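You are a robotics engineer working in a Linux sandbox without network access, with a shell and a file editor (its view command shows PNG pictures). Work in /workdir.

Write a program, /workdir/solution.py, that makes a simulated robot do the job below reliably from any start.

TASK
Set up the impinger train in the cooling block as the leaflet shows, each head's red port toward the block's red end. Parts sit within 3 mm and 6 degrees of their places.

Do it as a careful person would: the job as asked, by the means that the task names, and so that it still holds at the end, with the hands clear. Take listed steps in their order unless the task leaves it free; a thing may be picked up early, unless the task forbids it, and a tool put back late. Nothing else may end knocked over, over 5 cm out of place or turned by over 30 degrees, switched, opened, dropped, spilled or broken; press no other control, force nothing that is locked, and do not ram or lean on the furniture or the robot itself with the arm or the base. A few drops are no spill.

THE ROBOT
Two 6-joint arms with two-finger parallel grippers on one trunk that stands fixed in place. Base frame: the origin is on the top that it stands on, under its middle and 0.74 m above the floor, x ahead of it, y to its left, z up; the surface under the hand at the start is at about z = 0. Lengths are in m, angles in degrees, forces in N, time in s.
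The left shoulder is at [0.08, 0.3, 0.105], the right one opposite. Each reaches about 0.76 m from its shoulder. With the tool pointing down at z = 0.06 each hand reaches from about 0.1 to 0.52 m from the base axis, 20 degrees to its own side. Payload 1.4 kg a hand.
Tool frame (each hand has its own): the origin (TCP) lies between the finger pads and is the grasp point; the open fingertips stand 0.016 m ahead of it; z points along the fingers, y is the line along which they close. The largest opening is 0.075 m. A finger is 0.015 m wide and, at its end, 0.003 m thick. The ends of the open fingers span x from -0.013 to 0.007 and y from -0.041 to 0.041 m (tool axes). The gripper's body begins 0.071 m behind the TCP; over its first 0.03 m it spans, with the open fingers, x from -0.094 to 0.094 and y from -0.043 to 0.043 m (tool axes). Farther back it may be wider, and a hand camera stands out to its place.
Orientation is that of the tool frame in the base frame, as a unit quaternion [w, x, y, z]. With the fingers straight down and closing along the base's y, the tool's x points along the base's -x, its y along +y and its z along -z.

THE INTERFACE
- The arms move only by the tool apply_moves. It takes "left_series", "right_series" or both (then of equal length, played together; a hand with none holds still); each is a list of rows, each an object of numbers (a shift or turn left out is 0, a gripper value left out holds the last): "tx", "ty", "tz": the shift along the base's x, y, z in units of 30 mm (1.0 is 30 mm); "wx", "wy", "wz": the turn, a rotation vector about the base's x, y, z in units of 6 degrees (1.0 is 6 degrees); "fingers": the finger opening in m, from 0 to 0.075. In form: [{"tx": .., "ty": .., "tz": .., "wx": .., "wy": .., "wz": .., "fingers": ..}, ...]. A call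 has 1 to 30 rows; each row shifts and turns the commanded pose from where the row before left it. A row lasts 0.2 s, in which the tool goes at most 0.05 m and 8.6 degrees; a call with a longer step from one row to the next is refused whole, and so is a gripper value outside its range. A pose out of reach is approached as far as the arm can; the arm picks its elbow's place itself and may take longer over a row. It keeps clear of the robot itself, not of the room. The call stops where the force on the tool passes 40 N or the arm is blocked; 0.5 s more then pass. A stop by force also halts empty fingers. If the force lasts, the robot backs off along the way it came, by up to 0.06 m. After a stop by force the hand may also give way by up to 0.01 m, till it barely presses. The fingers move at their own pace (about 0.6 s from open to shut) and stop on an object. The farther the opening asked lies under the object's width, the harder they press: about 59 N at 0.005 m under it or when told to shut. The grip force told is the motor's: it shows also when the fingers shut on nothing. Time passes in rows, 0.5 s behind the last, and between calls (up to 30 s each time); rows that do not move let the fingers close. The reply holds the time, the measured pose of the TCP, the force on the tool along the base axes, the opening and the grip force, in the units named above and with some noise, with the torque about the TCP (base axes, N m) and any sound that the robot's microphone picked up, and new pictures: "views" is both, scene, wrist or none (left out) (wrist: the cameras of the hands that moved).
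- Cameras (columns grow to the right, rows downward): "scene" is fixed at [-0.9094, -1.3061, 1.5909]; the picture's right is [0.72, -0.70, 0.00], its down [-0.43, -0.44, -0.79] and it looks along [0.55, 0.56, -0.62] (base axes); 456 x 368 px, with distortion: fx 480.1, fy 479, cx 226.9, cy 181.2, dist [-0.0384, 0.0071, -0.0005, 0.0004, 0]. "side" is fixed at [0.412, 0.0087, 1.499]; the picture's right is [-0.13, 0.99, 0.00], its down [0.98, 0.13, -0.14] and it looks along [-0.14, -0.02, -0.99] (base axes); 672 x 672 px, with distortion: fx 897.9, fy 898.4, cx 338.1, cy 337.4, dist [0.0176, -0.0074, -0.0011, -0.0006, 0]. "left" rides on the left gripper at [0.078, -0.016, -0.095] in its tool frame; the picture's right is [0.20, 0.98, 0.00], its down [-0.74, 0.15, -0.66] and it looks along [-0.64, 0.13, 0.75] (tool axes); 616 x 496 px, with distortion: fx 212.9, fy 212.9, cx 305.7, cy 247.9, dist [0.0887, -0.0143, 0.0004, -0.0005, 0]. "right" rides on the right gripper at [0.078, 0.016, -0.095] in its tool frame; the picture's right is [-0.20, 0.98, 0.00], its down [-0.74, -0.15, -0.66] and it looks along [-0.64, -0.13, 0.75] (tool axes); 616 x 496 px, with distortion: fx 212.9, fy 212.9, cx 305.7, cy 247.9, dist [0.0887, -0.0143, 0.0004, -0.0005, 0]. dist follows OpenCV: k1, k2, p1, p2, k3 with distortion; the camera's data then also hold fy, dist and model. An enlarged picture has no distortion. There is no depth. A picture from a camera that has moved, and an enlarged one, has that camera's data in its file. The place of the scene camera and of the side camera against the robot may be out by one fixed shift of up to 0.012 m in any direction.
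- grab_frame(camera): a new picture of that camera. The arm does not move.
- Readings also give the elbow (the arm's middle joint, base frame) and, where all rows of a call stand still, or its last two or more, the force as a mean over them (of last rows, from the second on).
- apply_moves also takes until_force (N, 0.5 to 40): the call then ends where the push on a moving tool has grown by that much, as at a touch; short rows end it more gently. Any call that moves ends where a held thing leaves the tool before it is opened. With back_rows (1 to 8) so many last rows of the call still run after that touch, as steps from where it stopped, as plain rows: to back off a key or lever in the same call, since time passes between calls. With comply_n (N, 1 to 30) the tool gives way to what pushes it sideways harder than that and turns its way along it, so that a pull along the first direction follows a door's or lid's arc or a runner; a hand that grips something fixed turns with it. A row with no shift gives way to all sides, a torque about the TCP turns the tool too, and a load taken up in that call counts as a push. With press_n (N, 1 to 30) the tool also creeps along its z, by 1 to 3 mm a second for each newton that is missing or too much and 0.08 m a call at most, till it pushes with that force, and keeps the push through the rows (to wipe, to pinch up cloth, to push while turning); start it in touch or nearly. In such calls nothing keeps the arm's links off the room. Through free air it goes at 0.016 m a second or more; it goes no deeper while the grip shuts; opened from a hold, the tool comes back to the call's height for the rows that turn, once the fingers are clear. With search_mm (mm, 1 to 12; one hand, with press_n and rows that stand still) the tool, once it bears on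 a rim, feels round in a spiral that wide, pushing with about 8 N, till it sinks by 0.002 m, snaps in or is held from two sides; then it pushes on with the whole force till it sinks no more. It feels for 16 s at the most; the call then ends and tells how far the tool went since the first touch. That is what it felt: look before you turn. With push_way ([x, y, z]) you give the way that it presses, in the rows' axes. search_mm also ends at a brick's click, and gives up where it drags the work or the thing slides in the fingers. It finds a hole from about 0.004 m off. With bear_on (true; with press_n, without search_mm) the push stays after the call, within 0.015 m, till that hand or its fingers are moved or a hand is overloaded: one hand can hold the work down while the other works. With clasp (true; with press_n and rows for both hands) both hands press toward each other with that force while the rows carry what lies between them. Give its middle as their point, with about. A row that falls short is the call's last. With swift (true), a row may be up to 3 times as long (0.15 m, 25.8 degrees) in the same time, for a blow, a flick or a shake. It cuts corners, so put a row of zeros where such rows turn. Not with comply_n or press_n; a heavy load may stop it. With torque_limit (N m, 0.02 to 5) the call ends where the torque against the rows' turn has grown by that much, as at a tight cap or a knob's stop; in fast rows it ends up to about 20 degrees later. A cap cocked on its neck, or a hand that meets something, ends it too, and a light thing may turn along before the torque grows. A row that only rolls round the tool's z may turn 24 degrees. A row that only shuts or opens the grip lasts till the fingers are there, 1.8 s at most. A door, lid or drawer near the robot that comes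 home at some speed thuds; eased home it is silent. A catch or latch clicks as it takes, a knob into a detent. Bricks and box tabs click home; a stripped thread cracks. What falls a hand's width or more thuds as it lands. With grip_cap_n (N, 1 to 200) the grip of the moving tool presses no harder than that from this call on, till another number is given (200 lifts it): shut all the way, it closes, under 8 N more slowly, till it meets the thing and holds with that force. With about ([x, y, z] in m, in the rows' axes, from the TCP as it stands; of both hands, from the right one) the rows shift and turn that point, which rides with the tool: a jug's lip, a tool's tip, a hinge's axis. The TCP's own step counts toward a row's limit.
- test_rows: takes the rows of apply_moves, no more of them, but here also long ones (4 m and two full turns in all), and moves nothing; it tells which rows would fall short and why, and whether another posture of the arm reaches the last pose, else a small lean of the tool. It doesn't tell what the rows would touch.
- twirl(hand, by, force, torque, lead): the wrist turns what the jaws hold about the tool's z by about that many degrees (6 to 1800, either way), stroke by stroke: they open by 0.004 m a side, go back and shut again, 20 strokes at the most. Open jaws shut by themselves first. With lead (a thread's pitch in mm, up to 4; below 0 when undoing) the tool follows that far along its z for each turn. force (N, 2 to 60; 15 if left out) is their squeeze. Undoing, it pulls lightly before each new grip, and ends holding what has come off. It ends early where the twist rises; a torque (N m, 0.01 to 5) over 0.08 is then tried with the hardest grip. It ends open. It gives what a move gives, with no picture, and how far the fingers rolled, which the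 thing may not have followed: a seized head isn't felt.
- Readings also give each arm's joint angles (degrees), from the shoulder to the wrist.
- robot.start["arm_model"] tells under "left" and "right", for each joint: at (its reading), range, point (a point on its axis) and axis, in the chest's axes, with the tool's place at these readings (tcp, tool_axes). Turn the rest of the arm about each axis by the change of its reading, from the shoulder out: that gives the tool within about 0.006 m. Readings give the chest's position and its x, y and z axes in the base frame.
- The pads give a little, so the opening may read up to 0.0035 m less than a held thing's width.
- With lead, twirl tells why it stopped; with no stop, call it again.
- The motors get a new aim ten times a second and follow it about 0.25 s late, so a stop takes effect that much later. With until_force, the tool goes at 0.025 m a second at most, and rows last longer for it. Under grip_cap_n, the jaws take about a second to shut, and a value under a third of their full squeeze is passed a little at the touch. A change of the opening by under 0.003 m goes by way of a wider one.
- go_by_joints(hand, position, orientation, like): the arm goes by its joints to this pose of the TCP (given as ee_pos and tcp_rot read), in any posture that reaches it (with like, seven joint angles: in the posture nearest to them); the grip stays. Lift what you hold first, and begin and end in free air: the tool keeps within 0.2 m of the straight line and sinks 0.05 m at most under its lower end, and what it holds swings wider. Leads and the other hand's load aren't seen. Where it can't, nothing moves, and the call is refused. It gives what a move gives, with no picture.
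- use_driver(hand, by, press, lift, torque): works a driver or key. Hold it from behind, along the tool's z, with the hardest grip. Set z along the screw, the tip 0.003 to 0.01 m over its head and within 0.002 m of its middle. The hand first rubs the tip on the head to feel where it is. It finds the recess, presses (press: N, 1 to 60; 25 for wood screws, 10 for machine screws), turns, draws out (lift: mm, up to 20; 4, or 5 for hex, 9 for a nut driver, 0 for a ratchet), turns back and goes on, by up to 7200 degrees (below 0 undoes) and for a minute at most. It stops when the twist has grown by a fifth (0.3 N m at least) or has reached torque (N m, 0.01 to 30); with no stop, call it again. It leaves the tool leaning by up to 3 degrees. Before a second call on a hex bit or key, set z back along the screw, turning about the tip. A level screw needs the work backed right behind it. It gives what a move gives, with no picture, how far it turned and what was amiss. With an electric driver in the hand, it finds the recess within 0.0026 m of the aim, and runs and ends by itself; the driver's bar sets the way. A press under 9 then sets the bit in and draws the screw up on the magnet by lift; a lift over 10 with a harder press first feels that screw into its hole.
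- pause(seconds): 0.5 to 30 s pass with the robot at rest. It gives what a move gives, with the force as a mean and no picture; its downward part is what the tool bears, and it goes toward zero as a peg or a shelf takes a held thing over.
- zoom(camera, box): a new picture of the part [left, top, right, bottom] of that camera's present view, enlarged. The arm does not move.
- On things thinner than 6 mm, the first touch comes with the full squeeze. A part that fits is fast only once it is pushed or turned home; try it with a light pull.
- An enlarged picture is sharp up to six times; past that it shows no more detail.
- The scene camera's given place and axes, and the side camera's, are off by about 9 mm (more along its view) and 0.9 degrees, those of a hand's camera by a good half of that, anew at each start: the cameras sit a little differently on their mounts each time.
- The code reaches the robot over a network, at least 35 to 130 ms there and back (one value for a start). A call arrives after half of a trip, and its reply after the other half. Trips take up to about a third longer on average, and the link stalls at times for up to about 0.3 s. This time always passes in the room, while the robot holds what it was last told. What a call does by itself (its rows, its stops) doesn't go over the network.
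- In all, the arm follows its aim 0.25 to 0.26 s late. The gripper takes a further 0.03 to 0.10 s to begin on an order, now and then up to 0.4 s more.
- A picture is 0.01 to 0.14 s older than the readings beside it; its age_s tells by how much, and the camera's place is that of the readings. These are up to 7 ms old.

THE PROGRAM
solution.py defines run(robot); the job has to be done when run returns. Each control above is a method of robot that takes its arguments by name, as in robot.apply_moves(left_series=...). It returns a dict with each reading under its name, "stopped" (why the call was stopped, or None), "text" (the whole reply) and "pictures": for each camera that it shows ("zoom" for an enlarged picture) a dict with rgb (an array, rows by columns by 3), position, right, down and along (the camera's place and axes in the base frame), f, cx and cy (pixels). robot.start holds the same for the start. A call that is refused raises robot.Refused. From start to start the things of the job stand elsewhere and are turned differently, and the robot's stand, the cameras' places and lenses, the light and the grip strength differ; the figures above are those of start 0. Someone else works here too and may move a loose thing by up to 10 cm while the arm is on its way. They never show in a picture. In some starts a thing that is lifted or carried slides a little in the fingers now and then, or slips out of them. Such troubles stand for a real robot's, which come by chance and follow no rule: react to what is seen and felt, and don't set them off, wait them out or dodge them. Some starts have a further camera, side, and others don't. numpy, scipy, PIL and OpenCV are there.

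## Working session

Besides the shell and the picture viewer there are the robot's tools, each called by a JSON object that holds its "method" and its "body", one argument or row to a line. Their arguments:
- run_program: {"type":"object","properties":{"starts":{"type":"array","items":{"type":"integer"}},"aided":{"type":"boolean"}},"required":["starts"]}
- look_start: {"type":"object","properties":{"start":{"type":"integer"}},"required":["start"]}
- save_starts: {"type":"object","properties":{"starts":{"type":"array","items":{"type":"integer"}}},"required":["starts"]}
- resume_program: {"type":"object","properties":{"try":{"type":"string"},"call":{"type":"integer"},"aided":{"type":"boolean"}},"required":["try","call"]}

Start 0 reads:
t: 0.0
left_ee_pos: [0.3969, 0.2966, 0.1166]
left_tcp_rot: [-0.006, 0.0, 1.0, -0.002]
left_contact_force: [-0.1, -0.4, 0.1]
left_wrist_torque: [0.0, -0.01, 0.0]
left_width: 0.075
left_gripper_force: 0.1
left_joint angles: [0.4, 25.1, 0.0, 75.9, 79.7, 89.8, 0.4]
left_elbow: [0.1918, 0.2988, 0.3442]
right_ee_pos: [0.3966, -0.2969, 0.1219]
right_tcp_rot: [-0.013, 0.0, 1.0, 0.002]
right_contact_force: [0.6, 0.0, 0.6]
right_wrist_torque: [-0.01, 0.01, -0.01]
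right_width: 0.075
right_gripper_force: 0.0
right_joint angles: [0.4, 25.9, 0.0, 73.6, 81.9, 89.8, 0.4]
right_elbow: [0.195, -0.2989, 0.343]
chest position: [0.0001, -0.0001, 0.1051]
chest axes: [[1.0, 0.0, 0.0], [0.0, 1.0, 0.0], [0.0, 0.0, 1.0]]
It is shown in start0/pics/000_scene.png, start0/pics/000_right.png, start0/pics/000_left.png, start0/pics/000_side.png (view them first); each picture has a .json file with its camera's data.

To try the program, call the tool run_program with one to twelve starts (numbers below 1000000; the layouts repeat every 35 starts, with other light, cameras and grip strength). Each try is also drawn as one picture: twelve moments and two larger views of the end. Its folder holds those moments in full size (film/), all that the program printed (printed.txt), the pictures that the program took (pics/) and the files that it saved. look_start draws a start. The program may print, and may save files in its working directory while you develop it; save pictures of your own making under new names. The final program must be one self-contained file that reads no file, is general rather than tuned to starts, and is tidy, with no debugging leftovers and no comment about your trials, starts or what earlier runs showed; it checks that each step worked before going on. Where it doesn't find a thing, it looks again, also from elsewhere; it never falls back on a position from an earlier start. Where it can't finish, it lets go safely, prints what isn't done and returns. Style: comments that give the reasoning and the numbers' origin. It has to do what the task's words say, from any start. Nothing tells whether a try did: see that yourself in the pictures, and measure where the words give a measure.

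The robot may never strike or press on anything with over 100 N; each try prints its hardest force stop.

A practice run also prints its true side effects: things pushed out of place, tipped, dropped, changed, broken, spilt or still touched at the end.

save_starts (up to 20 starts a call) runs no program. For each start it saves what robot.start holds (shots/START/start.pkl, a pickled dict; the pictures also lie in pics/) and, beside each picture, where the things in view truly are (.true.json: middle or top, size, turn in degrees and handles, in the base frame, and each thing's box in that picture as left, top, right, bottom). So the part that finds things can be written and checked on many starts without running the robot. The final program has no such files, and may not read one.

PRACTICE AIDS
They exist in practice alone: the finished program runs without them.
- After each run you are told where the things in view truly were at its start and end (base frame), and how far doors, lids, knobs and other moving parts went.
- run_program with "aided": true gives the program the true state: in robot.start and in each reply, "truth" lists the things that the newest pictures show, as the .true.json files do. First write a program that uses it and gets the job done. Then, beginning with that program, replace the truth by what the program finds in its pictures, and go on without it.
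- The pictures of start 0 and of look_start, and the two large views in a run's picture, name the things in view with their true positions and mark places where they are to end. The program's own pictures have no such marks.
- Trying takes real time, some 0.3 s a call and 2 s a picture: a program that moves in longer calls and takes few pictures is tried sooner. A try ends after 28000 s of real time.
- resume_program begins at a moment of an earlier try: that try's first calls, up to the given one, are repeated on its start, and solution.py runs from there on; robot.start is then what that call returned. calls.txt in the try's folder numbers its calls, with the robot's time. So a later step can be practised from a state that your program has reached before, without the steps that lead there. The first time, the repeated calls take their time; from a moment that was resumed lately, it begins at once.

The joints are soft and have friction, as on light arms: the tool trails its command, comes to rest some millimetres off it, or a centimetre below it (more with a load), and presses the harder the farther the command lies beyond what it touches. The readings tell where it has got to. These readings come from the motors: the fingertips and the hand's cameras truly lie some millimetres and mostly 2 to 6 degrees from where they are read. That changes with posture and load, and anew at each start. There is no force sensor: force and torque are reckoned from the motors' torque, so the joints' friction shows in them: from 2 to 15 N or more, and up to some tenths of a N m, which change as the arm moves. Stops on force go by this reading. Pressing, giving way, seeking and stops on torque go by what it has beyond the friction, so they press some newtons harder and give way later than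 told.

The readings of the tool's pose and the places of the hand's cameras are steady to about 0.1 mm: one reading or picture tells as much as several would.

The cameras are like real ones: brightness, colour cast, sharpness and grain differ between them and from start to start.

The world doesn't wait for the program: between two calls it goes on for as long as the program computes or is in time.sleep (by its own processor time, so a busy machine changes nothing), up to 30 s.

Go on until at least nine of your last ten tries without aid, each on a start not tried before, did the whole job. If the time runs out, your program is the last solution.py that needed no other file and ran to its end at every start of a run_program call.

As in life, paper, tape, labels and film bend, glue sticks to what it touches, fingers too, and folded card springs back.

```bash
cd /workdir; ls -laR . | head -60; for f in start0/pics/*.json; do echo $f; cat $f; echo; done; nproc; free -g; python3 -c "import cv2, scipy, numpy; print(cv2.__version__, scipy.__version__, numpy.__version__)"; pip list 2>/dev/null
```

```text
.:
total 16
drwxr-xr-x  4 agent agent 4096 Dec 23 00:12 .
drwxr-xr-x 22 root  root  4096 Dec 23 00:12 ..
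drwxr-xr-x  2 agent agent 4096 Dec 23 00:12 pics
drwxr-xr-x  3 agent agent 4096 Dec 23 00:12 start0

./pics:
total 8
drwxr-xr-x 2 agent agent 4096 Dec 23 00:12 .
drwxr-xr-x 4 agent agent 4096 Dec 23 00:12 ..

./start0:
total 12
drwxr-xr-x 3 agent agent 4096 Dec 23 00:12 .
drwxr-xr-x 4 agent agent 4096 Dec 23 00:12 ..
drwxr-xr-x 2 agent agent 4096 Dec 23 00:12 pics

./start0/pics:
total 1672
drwxr-xr-x 2 agent agent   4096 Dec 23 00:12 .
drwxr-xr-x 3 agent agent   4096 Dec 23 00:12 ..
-rw-r--r-- 1 agent agent    278 Jan  1  1970 000_left.json
-rw-r--r-- 1 agent agent 385740 Jan  1  1970 000_left.png
-rw-r--r-- 1 agent agent    277 Jan  1  1970 000_right.json
-rw-r--r-- 1 agent agent 447707 Jan  1  1970 000_right.png
-rw-r--r-- 1 agent agent    279 Jan  1  1970 000_scene.json
-rw-r--r-- 1 agent agent 240170 Jan  1  1970 000_scene.png
-rw-r--r-- 1 agent agent    274 Jan  1  1970 000_side.json
-rw-r--r-- 1 agent agent 604369 Jan  1  1970 000_side.png
start0/pics/000_left.json
{"position": [0.3202, 0.2802, 0.2125], "right": [-0.2032, 0.9791, -0.0001], "down": [0.7476, 0.1552, 0.6458], "along": [0.6322, 0.1311, -0.7636], "f": 212.9, "cx": 305.7, "cy": 247.9, "fy": 212.9, "dist": [0.0887, -0.0143, 0.0004, -0.0005, 0], "model": "radial", "age_s": 0.109}
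start0/pics/000_right.json
{"position": [0.3212, -0.2811, 0.219], "right": [0.2027, 0.9793, -0.0022], "down": [0.7563, -0.1552, 0.6355], "along": [0.622, -0.1305, -0.7721], "f": 212.9, "cx": 305.7, "cy": 247.9, "fy": 212.9, "dist": [0.0887, -0.0143, 0.0004, -0.0005, 0], "model": "radial", "age_s": 0.11}
start0/pics/000_scene.json
{"position": [-0.9094, -1.3061, 1.5909], "right": [0.7178, -0.6963, 0.0], "down": [-0.4301, -0.4434, -0.7863], "along": [0.5475, 0.5644, -0.6178], "f": 480.1, "cx": 226.9, "cy": 181.2, "fy": 479.0, "dist": [-0.0384, 0.0071, -0.0005, 0.0004, 0], "model": "radial", "age_s": 0.092}
start0/pics/000_side.json
{"position": [0.412, 0.0087, 1.499], "right": [-0.13, 0.9915, 0.0], "down": [0.9817, 0.1287, -0.1403], "along": [-0.1391, -0.0182, -0.9901], "f": 897.9, "cx": 338.1, "cy": 337.4, "fy": 898.4, "dist": [0.0176, -0.0074, -0.0011, -0.0006, 0], "model": "radial", "age_s": 0.087}
2
               total        used        free      shared  buff/cache   available
Mem:               3           0           3           0           0           3
Swap:              0           0           0
4.12.0 1.16.1 2.3.5
```

View /workdir/start0/pics/000_scene.png

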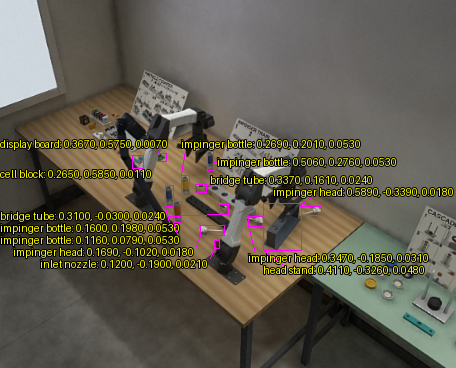

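View /workdir/start0/pics/000_side.png

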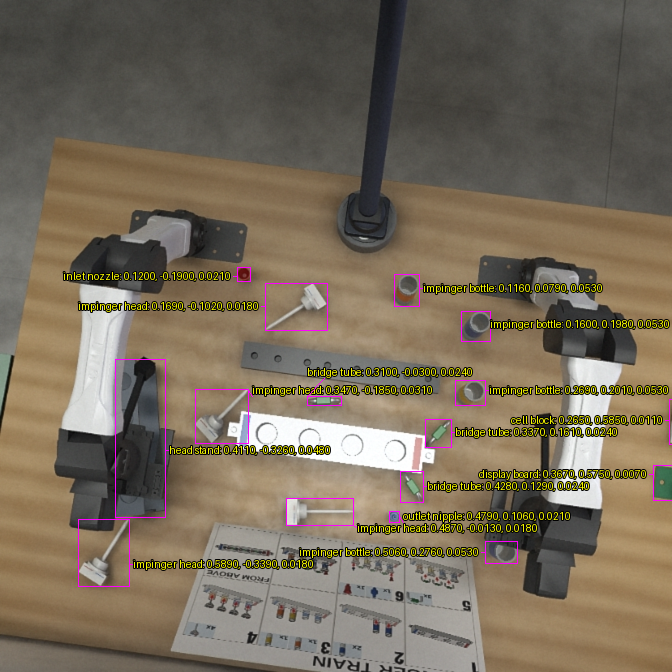

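View /workdir/start0/pics/000_left.png

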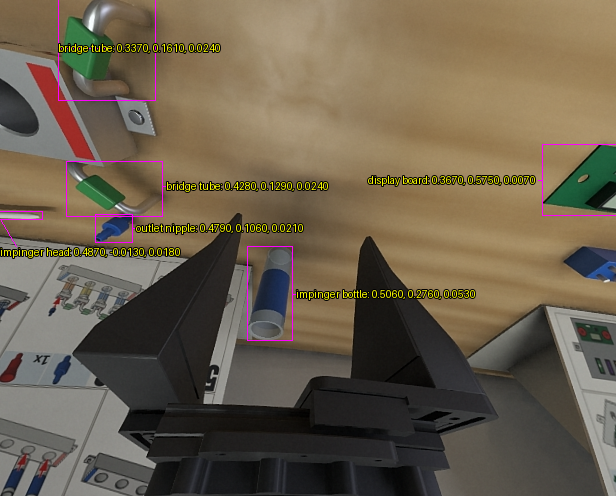

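View /workdir/start0/pics/000_right.png

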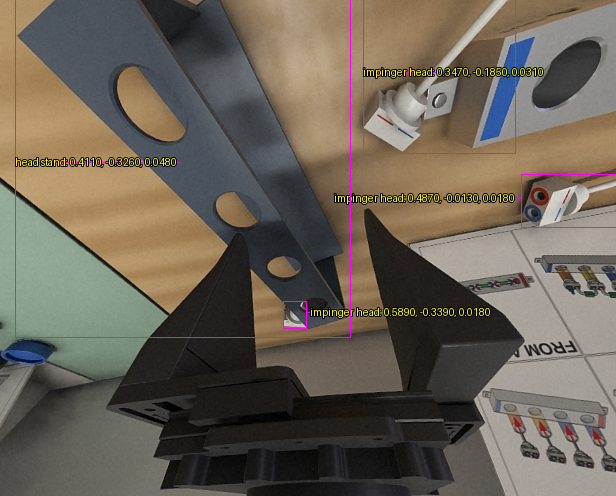

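{"method": "save_starts", "body": {
  "starts": [0,1,2,3,4,5,6,7,8,9,10,11,12,13,14,15,16,17,18,19]
}}

```text
shots/0: start.pkl, pics/000_scene.true.json, pics/000_right.true.json, pics/000_left.true.json, pics/000_side.true.json
shots/1: start.pkl, pics/000_scene.true.json, pics/000_right.true.json, pics/000_left.true.json, pics/000_side.true.json
shots/2: start.pkl, pics/000_scene.true.json, pics/000_right.true.json, pics/000_left.true.json, pics/000_side.true.json
shots/3: start.pkl, pics/000_scene.true.json, pics/000_right.true.json, pics/000_left.true.json, pics/000_side.true.json
shots/4: start.pkl, pics/000_scene.true.json, pics/000_right.true.json, pics/000_left.true.json, pics/000_side.true.json
shots/5: start.pkl, pics/000_scene.true.json, pics/000_right.true.json, pics/000_left.true.json, pics/000_side.true.json
shots/6: start.pkl, pics/000_scene.true.json, pics/000_right.true.json, pics/000_left.true.json, pics/000_side.true.json
shots/7: start.pkl, pics/000_scene.true.json, pics/000_right.true.json, pics/000_left.true.json, pics/000_side.true.json
shots/8: start.pkl, pics/000_scene.true.json, pics/000_right.true.json, pics/000_left.true.json, pics/000_side.true.json
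shots/9: start.pkl, pics/000_scene.true.json, pics/000_right.true.json, pics/000_left.true.json, pics/000_side.true.json
shots/10: start.pkl, pics/000_scene.true.json, pics/000_right.true.json, pics/000_left.true.json, pics/000_side.true.json
shots/11: start.pkl, pics/000_scene.true.json, pics/000_right.true.json, pics/000_left.true.json, pics/000_side.true.json
shots/12: start.pkl, pics/000_scene.true.json, pics/000_right.true.json, pics/000_left.true.json, pics/000_side.true.json
shots/13: start.pkl, pics/000_scene.true.json, pics/000_right.true.json, pics/000_left.true.json, pics/000_side.true.json
shots/14: start.pkl, pics/000_scene.true.json, pics/000_right.true.json, pics/000_left.true.json, pics/000_side.true.json
shots/15: start.pkl, pics/000_scene.true.json, pics/000_right.true.json, pics/000_left.true.json, pics/000_side.true.json
shots/16: start.pkl, pics/000_scene.true.json, pics/000_right.true.json, pics/000_left.true.json, pics/000_side.true.json
shots/17: start.pkl, pics/000_scene.true.json, pics/000_right.true.json, pics/000_left.true.json, pics/000_side.true.json
shots/18: start.pkl, pics/000_scene.true.json, pics/000_right.true.json, pics/000_left.true.json, pics/000_side.true.json
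shots/19: start.pkl, pics/000_scene.true.json, pics/000_right.true.json, pics/000_left.true.json, pics/000_side.true.json
```

{"method": "save_starts", "body": {
  "starts": [20,21,22,23,24,25,26,27,28,29,30,31,32,33,34,35,36,37,38,39]
}}

```text
shots/20: start.pkl, pics/000_scene.true.json, pics/000_right.true.json, pics/000_left.true.json, pics/000_side.true.json
shots/21: start.pkl, pics/000_scene.true.json, pics/000_right.true.json, pics/000_left.true.json, pics/000_side.true.json
shots/22: start.pkl, pics/000_scene.true.json, pics/000_right.true.json, pics/000_left.true.json, pics/000_side.true.json
shots/23: start.pkl, pics/000_scene.true.json, pics/000_right.true.json, pics/000_left.true.json, pics/000_side.true.json
shots/24: start.pkl, pics/000_scene.true.json, pics/000_right.true.json, pics/000_left.true.json, pics/000_side.true.json
shots/25: start.pkl, pics/000_scene.true.json, pics/000_right.true.json, pics/000_left.true.json, pics/000_side.true.json
shots/26: start.pkl, pics/000_scene.true.json, pics/000_right.true.json, pics/000_left.true.json, pics/000_side.true.json
shots/27: start.pkl, pics/000_scene.true.json, pics/000_right.true.json, pics/000_left.true.json, pics/000_side.true.json
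shots/28: start.pkl, pics/000_scene.true.json, pics/000_right.true.json, pics/000_left.true.json, pics/000_side.true.json
shots/29: start.pkl, pics/000_scene.true.json, pics/000_right.true.json, pics/000_left.true.json, pics/000_side.true.json
shots/30: start.pkl, pics/000_scene.true.json, pics/000_right.true.json, pics/000_left.true.json, pics/000_side.true.json
shots/31: start.pkl, pics/000_scene.true.json, pics/000_right.true.json, pics/000_left.true.json, pics/000_side.true.json
shots/32: start.pkl, pics/000_scene.true.json, pics/000_right.true.json, pics/000_left.true.json, pics/000_side.true.json
shots/33: start.pkl, pics/000_scene.true.json, pics/000_right.true.json, pics/000_left.true.json, pics/000_side.true.json
shots/34: start.pkl, pics/000_scene.true.json, pics/000_right.true.json, pics/000_left.true.json, pics/000_side.true.json
shots/35: start.pkl, pics/000_scene.true.json, pics/000_right.true.json, pics/000_left.true.json, pics/000_side.true.json
shots/36: start.pkl, pics/000_scene.true.json, pics/000_right.true.json, pics/000_left.true.json, pics/000_side.true.json
shots/37: start.pkl, pics/000_scene.true.json, pics/000_right.true.json, pics/000_left.true.json, pics/000_side.true.json
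shots/38: start.pkl, pics/000_scene.true.json, pics/000_right.true.json, pics/000_left.true.json, pics/000_side.true.json
shots/39: start.pkl, pics/000_scene.true.json, pics/000_right.true.json, pics/000_left.true.json, pics/000_side.true.json
```

```bash
cd /workdir; ls -R shots/0; cat shots/0/pics/000_side.true.json; echo; cat shots/0/pics/000_scene.true.json; python3 -c "
import pickle
d=pickle.load(open('shots/0/start.pkl','rb'))
for k,v in d.items():
    if k=='pictures':
        for c,p in v.items(): print(c,{a:(b if a!='rgb' else b.shape) for a,b in p.items()})
    else: print(k,v)
"
```

```text
shots/0:
pics
start.pkl

shots/0/pics:
000_left.json
000_left.png
000_left.true.json
000_right.json
000_right.png
000_right.true.json
000_scene.json
000_scene.png
000_scene.true.json
000_side.json
000_side.png
000_side.true.json
{"time_s": 0.0, "things": [{"name": "impinger bottle", "centre": [0.506, 0.276, 0.053], "size": [0.032, 0.032, 0.105], "yaw": -14.0, "tilt": 0, "foot_top_z": [0.0, 0.105], "box": [485, 541, 517, 563]}, {"name": "impinger bottle", "centre": [0.16, 0.198, 0.053], "size": [0.032, 0.032, 0.105], "yaw": -142.0, "tilt": 0, "foot_top_z": [0.0, 0.105], "box": [461, 311, 490, 341]}, {"name": "impinger bottle", "centre": [0.269, 0.201, 0.053], "size": [0.032, 0.032, 0.105], "yaw": 123.0, "tilt": 0, "foot_top_z": [0.0, 0.105], "box": [455, 380, 485, 405]}, {"name": "impinger bottle", "centre": [0.116, 0.079, 0.053], "size": [0.032, 0.032, 0.105], "yaw": 127.0, "tilt": 0, "foot_top_z": [0.0, 0.105], "box": [394, 274, 419, 306]}, {"name": "impinger head", "centre": [0.169, -0.102, 0.018], "size": [0.042, 0.036, 0.107], "yaw": -139.0, "tilt": 90, "foot_top_z": [0.0, 0.036], "box": [265, 283, 327, 330]}, {"name": "impinger head", "centre": [0.589, -0.339, 0.018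], "size": [0.042, 0.036, 0.107], "yaw": 66.0, "tilt": 90, "foot_top_z": [0.0, 0.036], "box": [78, 519, 129, 586]}, {"name": "impinger head", "centre": [0.347, -0.185, 0.031], "size": [0.042, 0.036, 0.107], "yaw": 50.0, "tilt": 114, "foot_top_z": [-0.007, 0.069], "box": [195, 389, 248, 443]}, {"name": "impinger head", "centre": [0.487, -0.013, 0.018], "size": [0.042, 0.036, 0.107], "yaw": 7.0, "tilt": 90, "foot_top_z": [0.0, 0.036], "box": [286, 498, 353, 525]}, {"name": "bridge tube", "centre": [0.428, 0.129, 0.024], "size": [0.059, 0.013, 0.047], "yaw": -139.0, "tilt": 0, "foot_top_z": [0.0, 0.047], "box": [400, 471, 423, 502]}, {"name": "bridge tube", "centre": [0.337, 0.161, 0.024], "size": [0.059, 0.013, 0.047], "yaw": 145.0, "tilt": 0, "foot_top_z": [0.0, 0.047], "box": [425, 419, 451, 447]}, {"name": "bridge tube", "centre": [0.31, -0.03, 0.024], "size": [0.059, 0.013, 0.047], "yaw": 99.0, "tilt": 0, "foot_top_z": [0.0, 0.047], "box": [307, 396, 341, 405]}, {"name": "inlet nozzle", "centre": [0.12, -0.19, 0.021], "size": [0.022, 0.022, 0.042], "yaw": 171.0, "tilt": 0, "foot_top_z": [0.0, 0.043], "box": [237, 267, 250, 281]}, {"name": "outlet nipple", "centre": [0.479, 0.106, 0.021], "size": [0.016, 0.016, 0.042], "yaw": -79.0, "tilt": 0, "foot_top_z": [0.0, 0.042], "box": [389, 511, 399, 522]}, {"name": "head stand", "centre": [0.411, -0.326, 0.048], "size": [0.24, 0.072, 0.096], "yaw": 13.0, "tilt": 0, "foot_top_z": [0.0, 0.096], "box": [115, 359, 165, 517]}, {"name": "display board", "centre": [0.367, 0.575, 0.007], "size": [0.1, 0.052, 0.013], "yaw": -90.0, "tilt": 0, "foot_top_z": [0.0, 0.013], "box": [653, 465, 679, 500]}, {"name": "cell block", "centre": [0.265, 0.585, 0.011], "size": [0.084, 0.072, 0.021], "yaw": -90.0, "tilt": 0, "foot_top_z": [0.0, 0.021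], "box": [669, 399, 679, 444]}]}
{"time_s": 0.0, "things": [{"name": "impinger bottle", "centre": [0.506, 0.276, 0.053], "size": [0.032, 0.032, 0.105], "yaw": -14.0, "tilt": 0, "foot_top_z": [0.0, 0.105], "box": [207, 151, 213, 170]}, {"name": "impinger bottle", "centre": [0.16, 0.198, 0.053], "size": [0.032, 0.032, 0.105], "yaw": -142.0, "tilt": 0, "foot_top_z": [0.0, 0.105], "box": [165, 185, 173, 206]}, {"name": "impinger bottle", "centre": [0.269, 0.201, 0.053], "size": [0.032, 0.032, 0.105], "yaw": 123.0, "tilt": 0, "foot_top_z": [0.0, 0.105], "box": [181, 175, 189, 195]}, {"name": "impinger bottle", "centre": [0.116, 0.079, 0.053], "size": [0.032, 0.032, 0.105], "yaw": 127.0, "tilt": 0, "foot_top_z": [0.0, 0.105], "box": [173, 201, 181, 222]}, {"name": "impinger head", "centre": [0.169, -0.102, 0.018], "size": [0.042, 0.036, 0.107], "yaw": -139.0, "tilt": 90, "foot_top_z": [0.0, 0.036], "box": [200, 225, 224, 235]}, {"name": "impinger head", "centre": [0.589, -0.339, 0.018], "size": [0.042, 0.036, 0.107], "yaw": 66.0, "tilt": 90, "foot_top_z": [0.0, 0.036], "box": [299, 206, 321, 215]}, {"name": "impinger head", "centre": [0.347, -0.185, 0.031], "size": [0.042, 0.036, 0.107], "yaw": 50.0, "tilt": 114, "foot_top_z": [-0.007, 0.069], "box": [248, 216, 263, 226]}, {"name": "impinger head", "centre": [0.487, -0.013, 0.018], "size": [0.042, 0.036, 0.107], "yaw": 7.0, "tilt": 90, "foot_top_z": [0.0, 0.036]}, {"name": "bridge tube", "centre": [0.428, 0.129, 0.024], "size": [0.059, 0.013, 0.047], "yaw": -139.0, "tilt": 0, "foot_top_z": [0.0, 0.047]}, {"name": "bridge tube", "centre": [0.337, 0.161, 0.024], "size": [0.059, 0.013, 0.047], "yaw": 145.0, "tilt": 0, "foot_top_z": [0.0, 0.047], "box": [195, 184, 206, 192]}, {"name": "bridge tube", "centre": [0.31, -0.03, 0.024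], "size": [0.059, 0.013, 0.047], "yaw": 99.0, "tilt": 0, "foot_top_z": [0.0, 0.047], "box": [219, 204, 228, 214]}, {"name": "inlet nozzle", "centre": [0.12, -0.19, 0.021], "size": [0.022, 0.022, 0.042], "yaw": 171.0, "tilt": 0, "foot_top_z": [0.0, 0.043], "box": [214, 240, 219, 248]}, {"name": "outlet nipple", "centre": [0.479, 0.106, 0.021], "size": [0.016, 0.016, 0.042], "yaw": -79.0, "tilt": 0, "foot_top_z": [0.0, 0.042]}, {"name": "head stand", "centre": [0.411, -0.326, 0.048], "size": [0.24, 0.072, 0.096], "yaw": 13.0, "tilt": 0, "foot_top_z": [0.0, 0.096], "box": [263, 203, 301, 250]}, {"name": "display board", "centre": [0.367, 0.575, 0.007], "size": [0.1, 0.052, 0.013], "yaw": -90.0, "tilt": 0, "foot_top_z": [0.0, 0.013], "box": [157, 153, 166, 161]}, {"name": "cell block", "centre": [0.265, 0.585, 0.011], "size": [0.084, 0.072, 0.021], "yaw": -90.0, "tilt": 0, "foot_top_z": [0.0, 0.021], "box": [132, 155, 143, 168]}]}stopped None
text t: 0.0
left_ee_pos: [0.3969, 0.2966, 0.1166]
left_tcp_rot: [-0.006, 0.0, 1.0, -0.002]
left_contact_force: [-0.1, -0.4, 0.1]
left_wrist_torque: [0.0, -0.01, 0.0]
left_width: 0.075
left_gripper_force: 0.1
left_joint angles: [0.4, 25.1, 0.0, 75.9, 79.7, 89.8, 0.4]
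left_elbow: [0.1918, 0.2988, 0.3442]
right_ee_pos: [0.3966, -0.2969, 0.1219]
right_tcp_rot: [-0.013, 0.0, 1.0, 0.002]
right_contact_force: [0.6, 0.0, 0.6]
right_wrist_torque: [-0.01, 0.01, -0.01]
right_width: 0.075
right_gripper_force: 0.0
right_joint angles: [0.4, 25.9, 0.0, 73.6, 81.9, 89.8, 0.4]
right_elbow: [0.195, -0.2989, 0.343]
chest position: [0.0001, -0.0001, 0.1051]
chest axes: [[1.0, 0.0, 0.0], [0.0, 1.0, 0.0], [0.0, 0.0, 1.0]]
t 0.0
left_ee_pos [0.3969, 0.2966, 0.1166]
left_tcp_rot [-0.006, 0.0, 1.0, -0.002]
left_contact_force [-0.1, -0.4, 0.1]
left_wrist_torque [0.0, -0.01, 0.0]
left_width 0.075
left_gripper_force 0.1
left_joint angles [0.4, 25.1, 0.0, 75.9, 79.7, 89.8, 0.4]
left_elbow [0.1918, 0.2988, 0.3442]
right_ee_pos [0.3966, -0.2969, 0.1219]
right_tcp_rot [-0.013, 0.0, 1.0, 0.002]
right_contact_force [0.6, 0.0, 0.6]
right_wrist_torque [-0.01, 0.01, -0.01]
right_width 0.075
right_gripper_force 0.0
right_joint angles [0.4, 25.9, 0.0, 73.6, 81.9, 89.8, 0.4]
right_elbow [0.195, -0.2989, 0.343]
chest position [0.0001, -0.0001, 0.1051]
chest axes [[1.0, 0.0, 0.0], [0.0, 1.0, 0.0], [0.0, 0.0, 1.0]]
scene {'position': array([-0.9094, -1.3061,  1.5909]), 'right': array([ 0.7178, -0.6963,  0.    ]), 'down': array([-0.4301, -0.4434, -0.7863]), 'along': array([ 0.5475,  0.5644, -0.6178]), 'f': 480.1, 'cx': 226.9, 'cy': 181.2, 'fy': 479.0, 'dist': array([-0.0384,  0.0071, -0.0005,  0.0004,  0.    ]), 'model': 'radial', 'age_s': 0.092, 'rgb': (368, 456, 3)}
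right {'position': array([ 0.3212, -0.2811,  0.219 ]), 'right': array([ 0.2027,  0.9793, -0.0022]), 'down': array([ 0.7563, -0.1552,  0.6355]), 'along': array([ 0.622 , -0.1305, -0.7721]), 'f': 212.9, 'cx': 305.7, 'cy': 247.9, 'fy': 212.9, 'dist': array([ 0.0887, -0.0143,  0.0004, -0.0005,  0.    ]), 'model': 'radial', 'age_s': 0.11, 'rgb': (496, 616, 3)}
left {'position': array([0.3202, 0.2802, 0.2125]), 'right': array([-2.032e-01,  9.791e-01, -1.000e-04]), 'down': array([0.7476, 0.1552, 0.6458]), 'along': array([ 0.6322,  0.1311, -0.7636]), 'f': 212.9, 'cx': 305.7, 'cy': 247.9, 'fy': 212.9, 'dist': array([ 0.0887, -0.0143,  0.0004, -0.0005,  0.    ]), 'model': 'radial', 'age_s': 0.109, 'rgb': (496, 616, 3)}
side {'position': array([0.412 , 0.0087, 1.499 ]), 'right': array([-0.13  ,  0.9915,  0.    ]), 'down': array([ 0.9817,  0.1287, -0.1403]), 'along': array([-0.1391, -0.0182, -0.9901]), 'f': 897.9, 'cx': 338.1, 'cy': 337.4, 'fy': 898.4, 'dist': array([ 0.0176, -0.0074, -0.0011, -0.0006,  0.    ]), 'model': 'radial', 'age_s': 0.087, 'rgb': (672, 672, 3)}
arm_model {'left': {'at': [0.44, 25.08, 0.0, 75.94, 79.71, 89.8, 0.43], 'range': [[-148.0, 173.0], [-88.0, 118.0], [0.0, 0.0], [2.0, 175.0], [-88.0, 88.0], [2.0, 178.0], [-118.0, 118.0]], 'point': [[0.06, 0.3, -0.0409], [0.08, 0.2998, 0.0], [0.08, 0.2998, 0.0], [0.1919, 0.299, 0.2392], [0.4438, 0.2971, 0.2512], [0.4824, 0.2968, 0.1767], [0.4424, 0.297, 0.1419]], 'axis': [[0.0, 0.0, -1.0], [0.0076, 1.0, 0.0], [0.0, 0.0, 0.0], [0.0076, 1.0, 0.0], [0.0076, 1.0, 0.0], [0.9999, -0.0076, -0.0127], [0.0127, 0.0034, 0.9999]], 'slides': [False, False, False, False, False, False, False], 'tcp': [0.3968, 0.2965, 0.0115], 'tool_axes': [[-0.9999, 0.0002, 0.0127], [0.0001, 1.0, -0.0034], [-0.0127, -0.0034, -0.9999]]}, 'right': {'at':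 [0.38, 25.91, 0.0, 73.64, 81.95, 89.81, 0.41], 'range': [[-148.0, 173.0], [-88.0, 118.0], [0.0, 0.0], [2.0, 175.0], [-88.0, 88.0], [2.0, 178.0], [-118.0, 118.0]], 'point': [[0.06, -0.3, -0.0409], [0.08, -0.2998, 0.0], [0.08, -0.2998, 0.0], [0.1953, -0.2991, 0.2375], [0.4469, -0.2974, 0.2561], [0.4845, -0.2972, 0.1811], [0.4441, -0.2974, 0.1468]], 'axis': [[0.0, 0.0, 1.0], [-0.0065, 1.0, 0.0], [0.0, 0.0, 0.0], [-0.0065, 1.0, 0.0], [-0.0065, 1.0, 0.0], [-0.9996, -0.0065, 0.026], [-0.026, 0.0031, -0.9997]], 'slides': [False, False, False, False, False, False, False], 'tcp': [0.3967, -0.2969, 0.017], 'tool_axes': [[-0.9997, 0.0006, 0.026], [0.0007, 1.0, 0.0031], [-0.026, 0.0031, -0.9997]]}}
```

```bash
cd /workdir; mkdir -p tmp; cat > tmp/mont.py <<'E'
import pickle,cv2,numpy as np,sys,json
def mont(ims,cols):
    h=max(i.shape[0] for i in ims);w=max(i.shape[1] for i in ims)
    rows=(len(ims)+cols-1)//cols
    o=np.zeros((rows*h,cols*w,3),np.uint8)
    for k,i in enumerate(ims):
        o[k//cols*h:k//cols*h+i.shape[0],k%cols*w:k%cols*w+i.shape[1]]=i
    return o
if __name__=='__main__':
  for g in range(0,36,6):
    ims=[]
    for s in range(g,g+6):
        d=pickle.load(open(f'shots/{s}/start.pkl','rb'))
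        im=d['pictures']['side']['rgb'][:,:,::-1].copy()
        cv2.putText(im,str(s),(10,30),0,1,(0,255,255),2)
        ims.append(im)
    cv2.imwrite(f'tmp/side{g}.png',mont(ims,3))
  for s in range(40):
    d=pickle.load(open(f'shots/{s}/start.pkl','rb'))
    print(s,[(c,p['rgb'].shape[:2],p['f']) for c,p in d['pictures'].items()],d['pictures']['side']['position'],d['pictures']['scene']['position'],d['chest position'],d['left_ee_pos'],d['arm_model']['left']['point'][0])
E
python3 tmp/mont.py
```

```text
0 [('scene', (368, 456), 480.1), ('right', (496, 616), 212.9), ('left', (496, 616), 212.9), ('side', (672, 672), 897.9)] [0.412  0.0087 1.499 ] [-0.9094 -1.3061  1.5909] [0.0001, -0.0001, 0.1051] [0.3969, 0.2966, 0.1166] [0.06, 0.3, -0.0409]
1 [('scene', (368, 456), 391.9), ('right', (496, 616), 212.9), ('left', (496, 616), 212.9), ('side', (672, 672), 787.0)] [-0.1091 -0.1373  1.4627] [-0.1782  0.3377  0.9247] [0.0001, 0.0, 0.105] [0.397, 0.2967, 0.117] [0.06, 0.3, -0.0409]
2 [('scene', (368, 456), 448.4), ('right', (496, 616), 212.9), ('left', (496, 616), 212.9), ('side', (672, 672), 607.1)] [ 0.271  -0.4262  1.0643] [-0.2296  0.5304  0.748 ] [0.0, -0.0001, 0.105] [0.3966, 0.2966, 0.1124] [0.06, 0.3, -0.0409]
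3 [('scene', (368, 456), 479.1), ('right', (496, 616), 212.9), ('left', (496, 616), 212.9), ('side', (672, 672), 783.4)] [-0.0995 -0.2802  1.391 ] [-0.1362  0.4837  0.7885] [-0.0, 0.0, 0.1048] [0.397, 0.2969, 0.1255] [0.06, 0.3, -0.0409]
4 [('scene', (368, 456), 480.1), ('right', (496, 616), 212.9), ('left', (496, 616), 212.9), ('side', (672, 672), 807.3)] [-0.1647 -0.0082  1.3651] [-0.2474 -0.6015  1.0554] [0.0, -0.0001, 0.1049] [0.1887, 0.6266, 0.1218] [0.06, 0.3, -0.0409]
5 [('scene', (368, 456), 480.1), ('right', (496, 616), 212.9), ('left', (496, 616), 212.9), ('side', (672, 672), 673.5)] [0.1357 0.0075 1.1384] [-0.4042  0.5986  1.0862] [-0.0001, 0.0, 0.1051] [0.3981, 0.2964, 0.1167] [0.06, 0.3, -0.0409]
6 [('scene', (368, 456), 425.3), ('right', (496, 616), 212.9), ('left', (496, 616), 212.9), ('side', (672, 672), 555.4)] [ 0.0476 -0.2048  1.0669] [-0.2156  0.3688  0.7874] [-0.0001, -0.0001, 0.105] [0.3974, 0.2968, 0.1173] [0.06, 0.3, -0.0409]
7 [('scene', (368, 456), 480.1), ('right', (496, 616), 212.9), ('left', (496, 616), 212.9), ('side', (672, 672), 817.3)] [-0.0672 -0.1985  1.4398] [-0.6758  0.9848  1.0391] [0.0001, 0.0001, 0.1049] [0.3963, 0.297, 0.1171] [0.06, 0.3, -0.0409]
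8 [('scene', (368, 456), 480.1), ('right', (496, 616), 212.9), ('left', (496, 616), 212.9), ('side', (672, 672), 700.2)] [-0.1532 -0.0672  1.0646] [-0.3428  0.7884  1.5725] [-0.0002, -0.0001, 0.1049] [0.3984, 0.2965, 0.1143] [0.06, 0.3, -0.0409]
9 [('scene', (368, 456), 360.0), ('right', (496, 616), 212.9), ('left', (496, 616), 212.9), ('side', (672, 672), 736.5)] [0.016  0.4841 0.7803] [ 0.6179 -0.8461  0.7783] [-0.0001, -0.0002, 0.105] [0.3976, 0.2966, 0.1267] [0.06, 0.3, -0.0409]
10 [('scene', (368, 456), 441.9), ('right', (496, 616), 212.9), ('left', (496, 616), 212.9), ('side', (672, 672), 823.2)] [-0.2551 -0.0726  1.3734] [-0.3142  0.3126  0.8142] [-0.0, 0.0001, 0.105] [0.3972, 0.2964, 0.118] [0.06, 0.3, -0.0409]
11 [('scene', (368, 456), 460.1), ('right', (496, 616), 212.9), ('left', (496, 616), 212.9), ('side', (672, 672), 619.0)] [ 0.0054 -0.194   1.1015] [-0.2159  0.3904  0.8745] [-0.0001, -0.0002, 0.1049] [0.3977, 0.297, 0.1223] [0.06, 0.3, -0.0409]
12 [('scene', (368, 456), 480.1), ('right', (496, 616), 212.9), ('left', (496, 616), 212.9), ('side', (672, 672), 578.3)] [ 0.1163 -0.1094  1.1227] [-0.6733  0.7398  1.3668] [0.0001, -0.0, 0.105] [0.3955, 0.2964, 0.1191] [0.06, 0.3, -0.0409]
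13 [('scene', (368, 456), 480.1), ('right', (496, 616), 212.9), ('left', (496, 616), 212.9), ('side', (672, 672), 662.7)] [-0.0144  0.1301  1.1277] [-0.1422  0.8386  1.0205] [0.0001, -0.0, 0.1048] [0.396, 0.2968, 0.1219] [0.06, 0.3, -0.0409]
14 [('scene', (368, 456), 404.9), ('right', (496, 616), 212.9), ('left', (496, 616), 212.9), ('side', (672, 672), 897.9)] [-0.2347 -0.0767  1.3544] [-0.0904  0.4225  0.8507] [-0.0, 0.0001, 0.1049] [0.3972, 0.2967, 0.1138] [0.06, 0.3, -0.0409]
15 [('scene', (368, 456), 480.1), ('right', (496, 616), 212.9), ('left', (496, 616), 212.9), ('side', (672, 672), 547.7)] [ 0.1036 -0.1209  1.1008] [-0.967  -1.5754  1.2852] [-0.0001, 0.0002, 0.105] [0.3986, 0.2965, 0.1242] [0.06, 0.3, -0.0409]
16 [('scene', (368, 456), 463.5), ('right', (496, 616), 212.9), ('left', (496, 616), 212.9), ('side', (672, 672), 670.5)] [ 0.0554 -0.3786  1.0139] [-0.1762  0.3703  0.7962] [0.0001, -0.0, 0.1049] [0.3953, 0.2965, 0.1171] [0.06, 0.3, -0.0409]
17 [('scene', (368, 456), 480.1), ('right', (496, 616), 212.9), ('left', (496, 616), 212.9), ('side', (672, 672), 562.7)] [ 0.0567 -0.1824  1.0171] [-0.3617 -0.689   0.9764] [-0.0, 0.0001, 0.1049] [0.3975, 0.2964, 0.1167] [0.06, 0.3, -0.0409]
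18 [('scene', (368, 456), 310.8), ('right', (496, 616), 212.9), ('left', (496, 616), 212.9), ('side', (672, 672), 795.2)] [-0.2697 -0.2733  1.379 ] [ 0.566  -0.6807  0.8899] [-0.0001, -0.0001, 0.1051] [0.3955, 0.2971, 0.1184] [0.06, 0.3, -0.0409]
19 [('scene', (368, 456), 480.1), ('right', (496, 616), 212.9), ('left', (496, 616), 212.9), ('side', (672, 672), 897.9)] [-0.2384 -0.2332  1.4189] [-0.5368  0.9424  1.2928] [0.0001, 0.0002, 0.105] [0.398, 0.2967, 0.1087] [0.06, 0.3, -0.0409]
20 [('scene', (368, 456), 480.1), ('right', (496, 616), 212.9), ('left', (496, 616), 212.9), ('side', (672, 672), 698.4)] [0.0379 0.1519 1.0415] [-0.6299  0.7847  1.3046] [0.0001, -0.0, 0.105] [0.3969, 0.2967, 0.1188] [0.06, 0.3, -0.0409]
21 [('scene', (368, 456), 480.1), ('right', (496, 616), 212.9), ('left', (496, 616), 212.9), ('side', (672, 672), 633.8)] [0.0671 0.0625 1.0219] [-0.261  -0.6498  1.0453] [0.0001, -0.0001, 0.105] [0.398, 0.2965, 0.1169] [0.06, 0.3, -0.0409]
22 [('scene', (368, 456), 403.0), ('right', (496, 616), 212.9), ('left', (496, 616), 212.9), ('side', (672, 672), 492.4)] [ 0.2994 -0.3079  1.1202] [-0.2587  0.5385  0.6474] [0.0, 0.0001, 0.1051] [0.3962, 0.2963, 0.1169] [0.06, 0.3, -0.0409]
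23 [('scene', (368, 456), 359.1), ('right', (496, 616), 212.9), ('left', (496, 616), 212.9), ('side', (672, 672), 788.1)] [-0.2214 -0.039   1.3133] [-0.1664 -0.5206  0.8206] [-0.0001, 0.0002, 0.1049] [0.3962, 0.2968, 0.1169] [0.06, 0.3, -0.0409]
24 [('scene', (368, 456), 440.6), ('right', (496, 616), 212.9), ('left', (496, 616), 212.9), ('side', (672, 672), 656.8)] [ 0.1028 -0.0442  1.0327] [-0.079  -0.5118  0.6839] [-0.0002, -0.0, 0.105] [0.3974, 0.2973, 0.1239] [0.06, 0.3, -0.0409]
25 [('scene', (368, 456), 480.1), ('right', (496, 616), 212.9), ('left', (496, 616), 212.9), ('side', (672, 672), 897.9)] [-0.342  -1.0426  1.3447] [0.0669 0.8174 1.0622] [0.0, -0.0001, 0.105] [0.3988, 0.2967, 0.112] [0.06, 0.3, -0.0409]
26 [('scene', (368, 456), 480.1), ('right', (496, 616), 212.9), ('left', (496, 616), 212.9), ('side', (672, 672), 739.6)] [0.2936 0.0174 1.5191] [-0.0443  0.3637  0.9817] [-0.0001, -0.0, 0.105] [0.3973, 0.2966, 0.1202] [0.06, 0.3, -0.0409]
27 [('scene', (368, 456), 441.2), ('right', (496, 616), 212.9), ('left', (496, 616), 212.9), ('side', (672, 672), 595.2)] [ 0.0456 -0.0538  1.0107] [-0.3113 -0.479   0.5968] [0.0001, 0.0, 0.1049] [0.3967, 0.2967, 0.1234] [0.06, 0.3, -0.0409]
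28 [('scene', (368, 456), 336.2), ('right', (496, 616), 212.9), ('left', (496, 616), 212.9), ('side', (672, 672), 698.8)] [0.0186 0.1224 1.0745] [ 0.0507 -0.5377  0.9308] [0.0, -0.0001, 0.1051] [0.3985, 0.2962, 0.1104] [0.06, 0.3, -0.0409]
29 [('scene', (368, 456), 432.4), ('right', (496, 616), 212.9), ('left', (496, 616), 212.9), ('side', (672, 672), 578.3)] [-0.0234 -0.146   0.9921] [-0.1698  0.5211  0.7819] [-0.0002, 0.0002, 0.105] [0.3969, 0.2969, 0.1229] [0.06, 0.3, -0.0409]
30 [('scene', (368, 456), 384.5), ('right', (496, 616), 212.9), ('left', (496, 616), 212.9), ('side', (672, 672), 788.5)] [-0.1015  0.1821  1.4063] [-0.2899  0.3935  0.786 ] [0.0001, -0.0001, 0.105] [0.3971, 0.2966, 0.1167] [0.06, 0.3, -0.0409]
31 [('scene', (368, 456), 377.7), ('right', (496, 616), 212.9), ('left', (496, 616), 212.9), ('side', (672, 672), 846.4)] [-0.1075 -0.2431  1.3915] [-0.2693 -0.6479  0.6917] [-0.0002, -0.0, 0.105] [0.3969, 0.2967, 0.1168] [0.06, 0.3, -0.0409]
32 [('scene', (368, 456), 480.1), ('right', (496, 616), 212.9), ('left', (496, 616), 212.9), ('side', (672, 672), 478.1)] [ 0.1258 -0.0981  1.2183] [-0.0631  0.4477  0.9461] [-0.0, 0.0, 0.1051] [0.3964, 0.2971, 0.1176] [0.06, 0.3, -0.0409]
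33 [('scene', (368, 456), 480.1), ('right', (496, 616), 212.9), ('left', (496, 616), 212.9), ('side', (672, 672), 780.5)] [-0.0721 -0.0327  1.1392] [-0.4385 -1.0132  0.9505] [-0.0, -0.0, 0.1051] [0.396, 0.2964, 0.1166] [0.06, 0.3, -0.0409]
34 [('scene', (368, 456), 480.1), ('right', (496, 616), 212.9), ('left', (496, 616), 212.9), ('side', (672, 672), 672.6)] [ 0.057  -0.2795  1.0804] [-0.3317  0.8672  1.3507] [0.0, -0.0002, 0.1051] [0.3967, 0.2971, 0.1163] [0.06, 0.3, -0.0409]
35 [('scene', (368, 456), 369.7), ('right', (496, 616), 212.9), ('left', (496, 616), 212.9), ('side', (672, 672), 688.9)] [-0.0497  0.1994  1.0772] [-0.1553 -0.5512  0.9035] [0.0001, -0.0, 0.105] [0.3971, 0.2964, 0.1161] [0.06, 0.3, -0.0409]
36 [('scene', (368, 456), 360.6), ('right', (496, 616), 212.9), ('left', (496, 616), 212.9), ('side', (672, 672), 613.3)] [-0.4253 -0.8448  0.463 ] [0.5403 0.4211 0.8606] [0.0001, 0.0, 0.105] [0.3968, 0.2968, 0.1169] [0.06, 0.3, -0.0409]
37 [('scene', (368, 456), 480.1), ('right', (496, 616), 212.9), ('left', (496, 616), 212.9), ('side', (672, 672), 850.3)] [ 0.5628 -0.4244  1.3763] [-0.3108  0.3626  0.839 ] [-0.0001, -0.0001, 0.1051] [0.3969, 0.2968, 0.1123] [0.06, 0.3, -0.0409]
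38 [('scene', (368, 456), 480.1), ('right', (496, 616), 212.9), ('left', (496, 616), 212.9), ('side', (672, 672), 596.5)] [0.311  0.1028 1.1077] [-0.3407  0.6583  1.0168] [-0.0001, -0.0001, 0.1048] [0.3968, 0.2971, 0.1251] [0.06, 0.3, -0.0409]
39 [('scene', (368, 456), 459.1), ('right', (496, 616), 212.9), ('left', (496, 616), 212.9), ('side', (672, 672), 856.5)] [-0.2175  0.103   1.3564] [-0.1648 -0.3136  0.8408] [0.0, -0.0, 0.1051] [0.1894, 0.6283, 0.1212] [0.06, 0.3, -0.0409]
```

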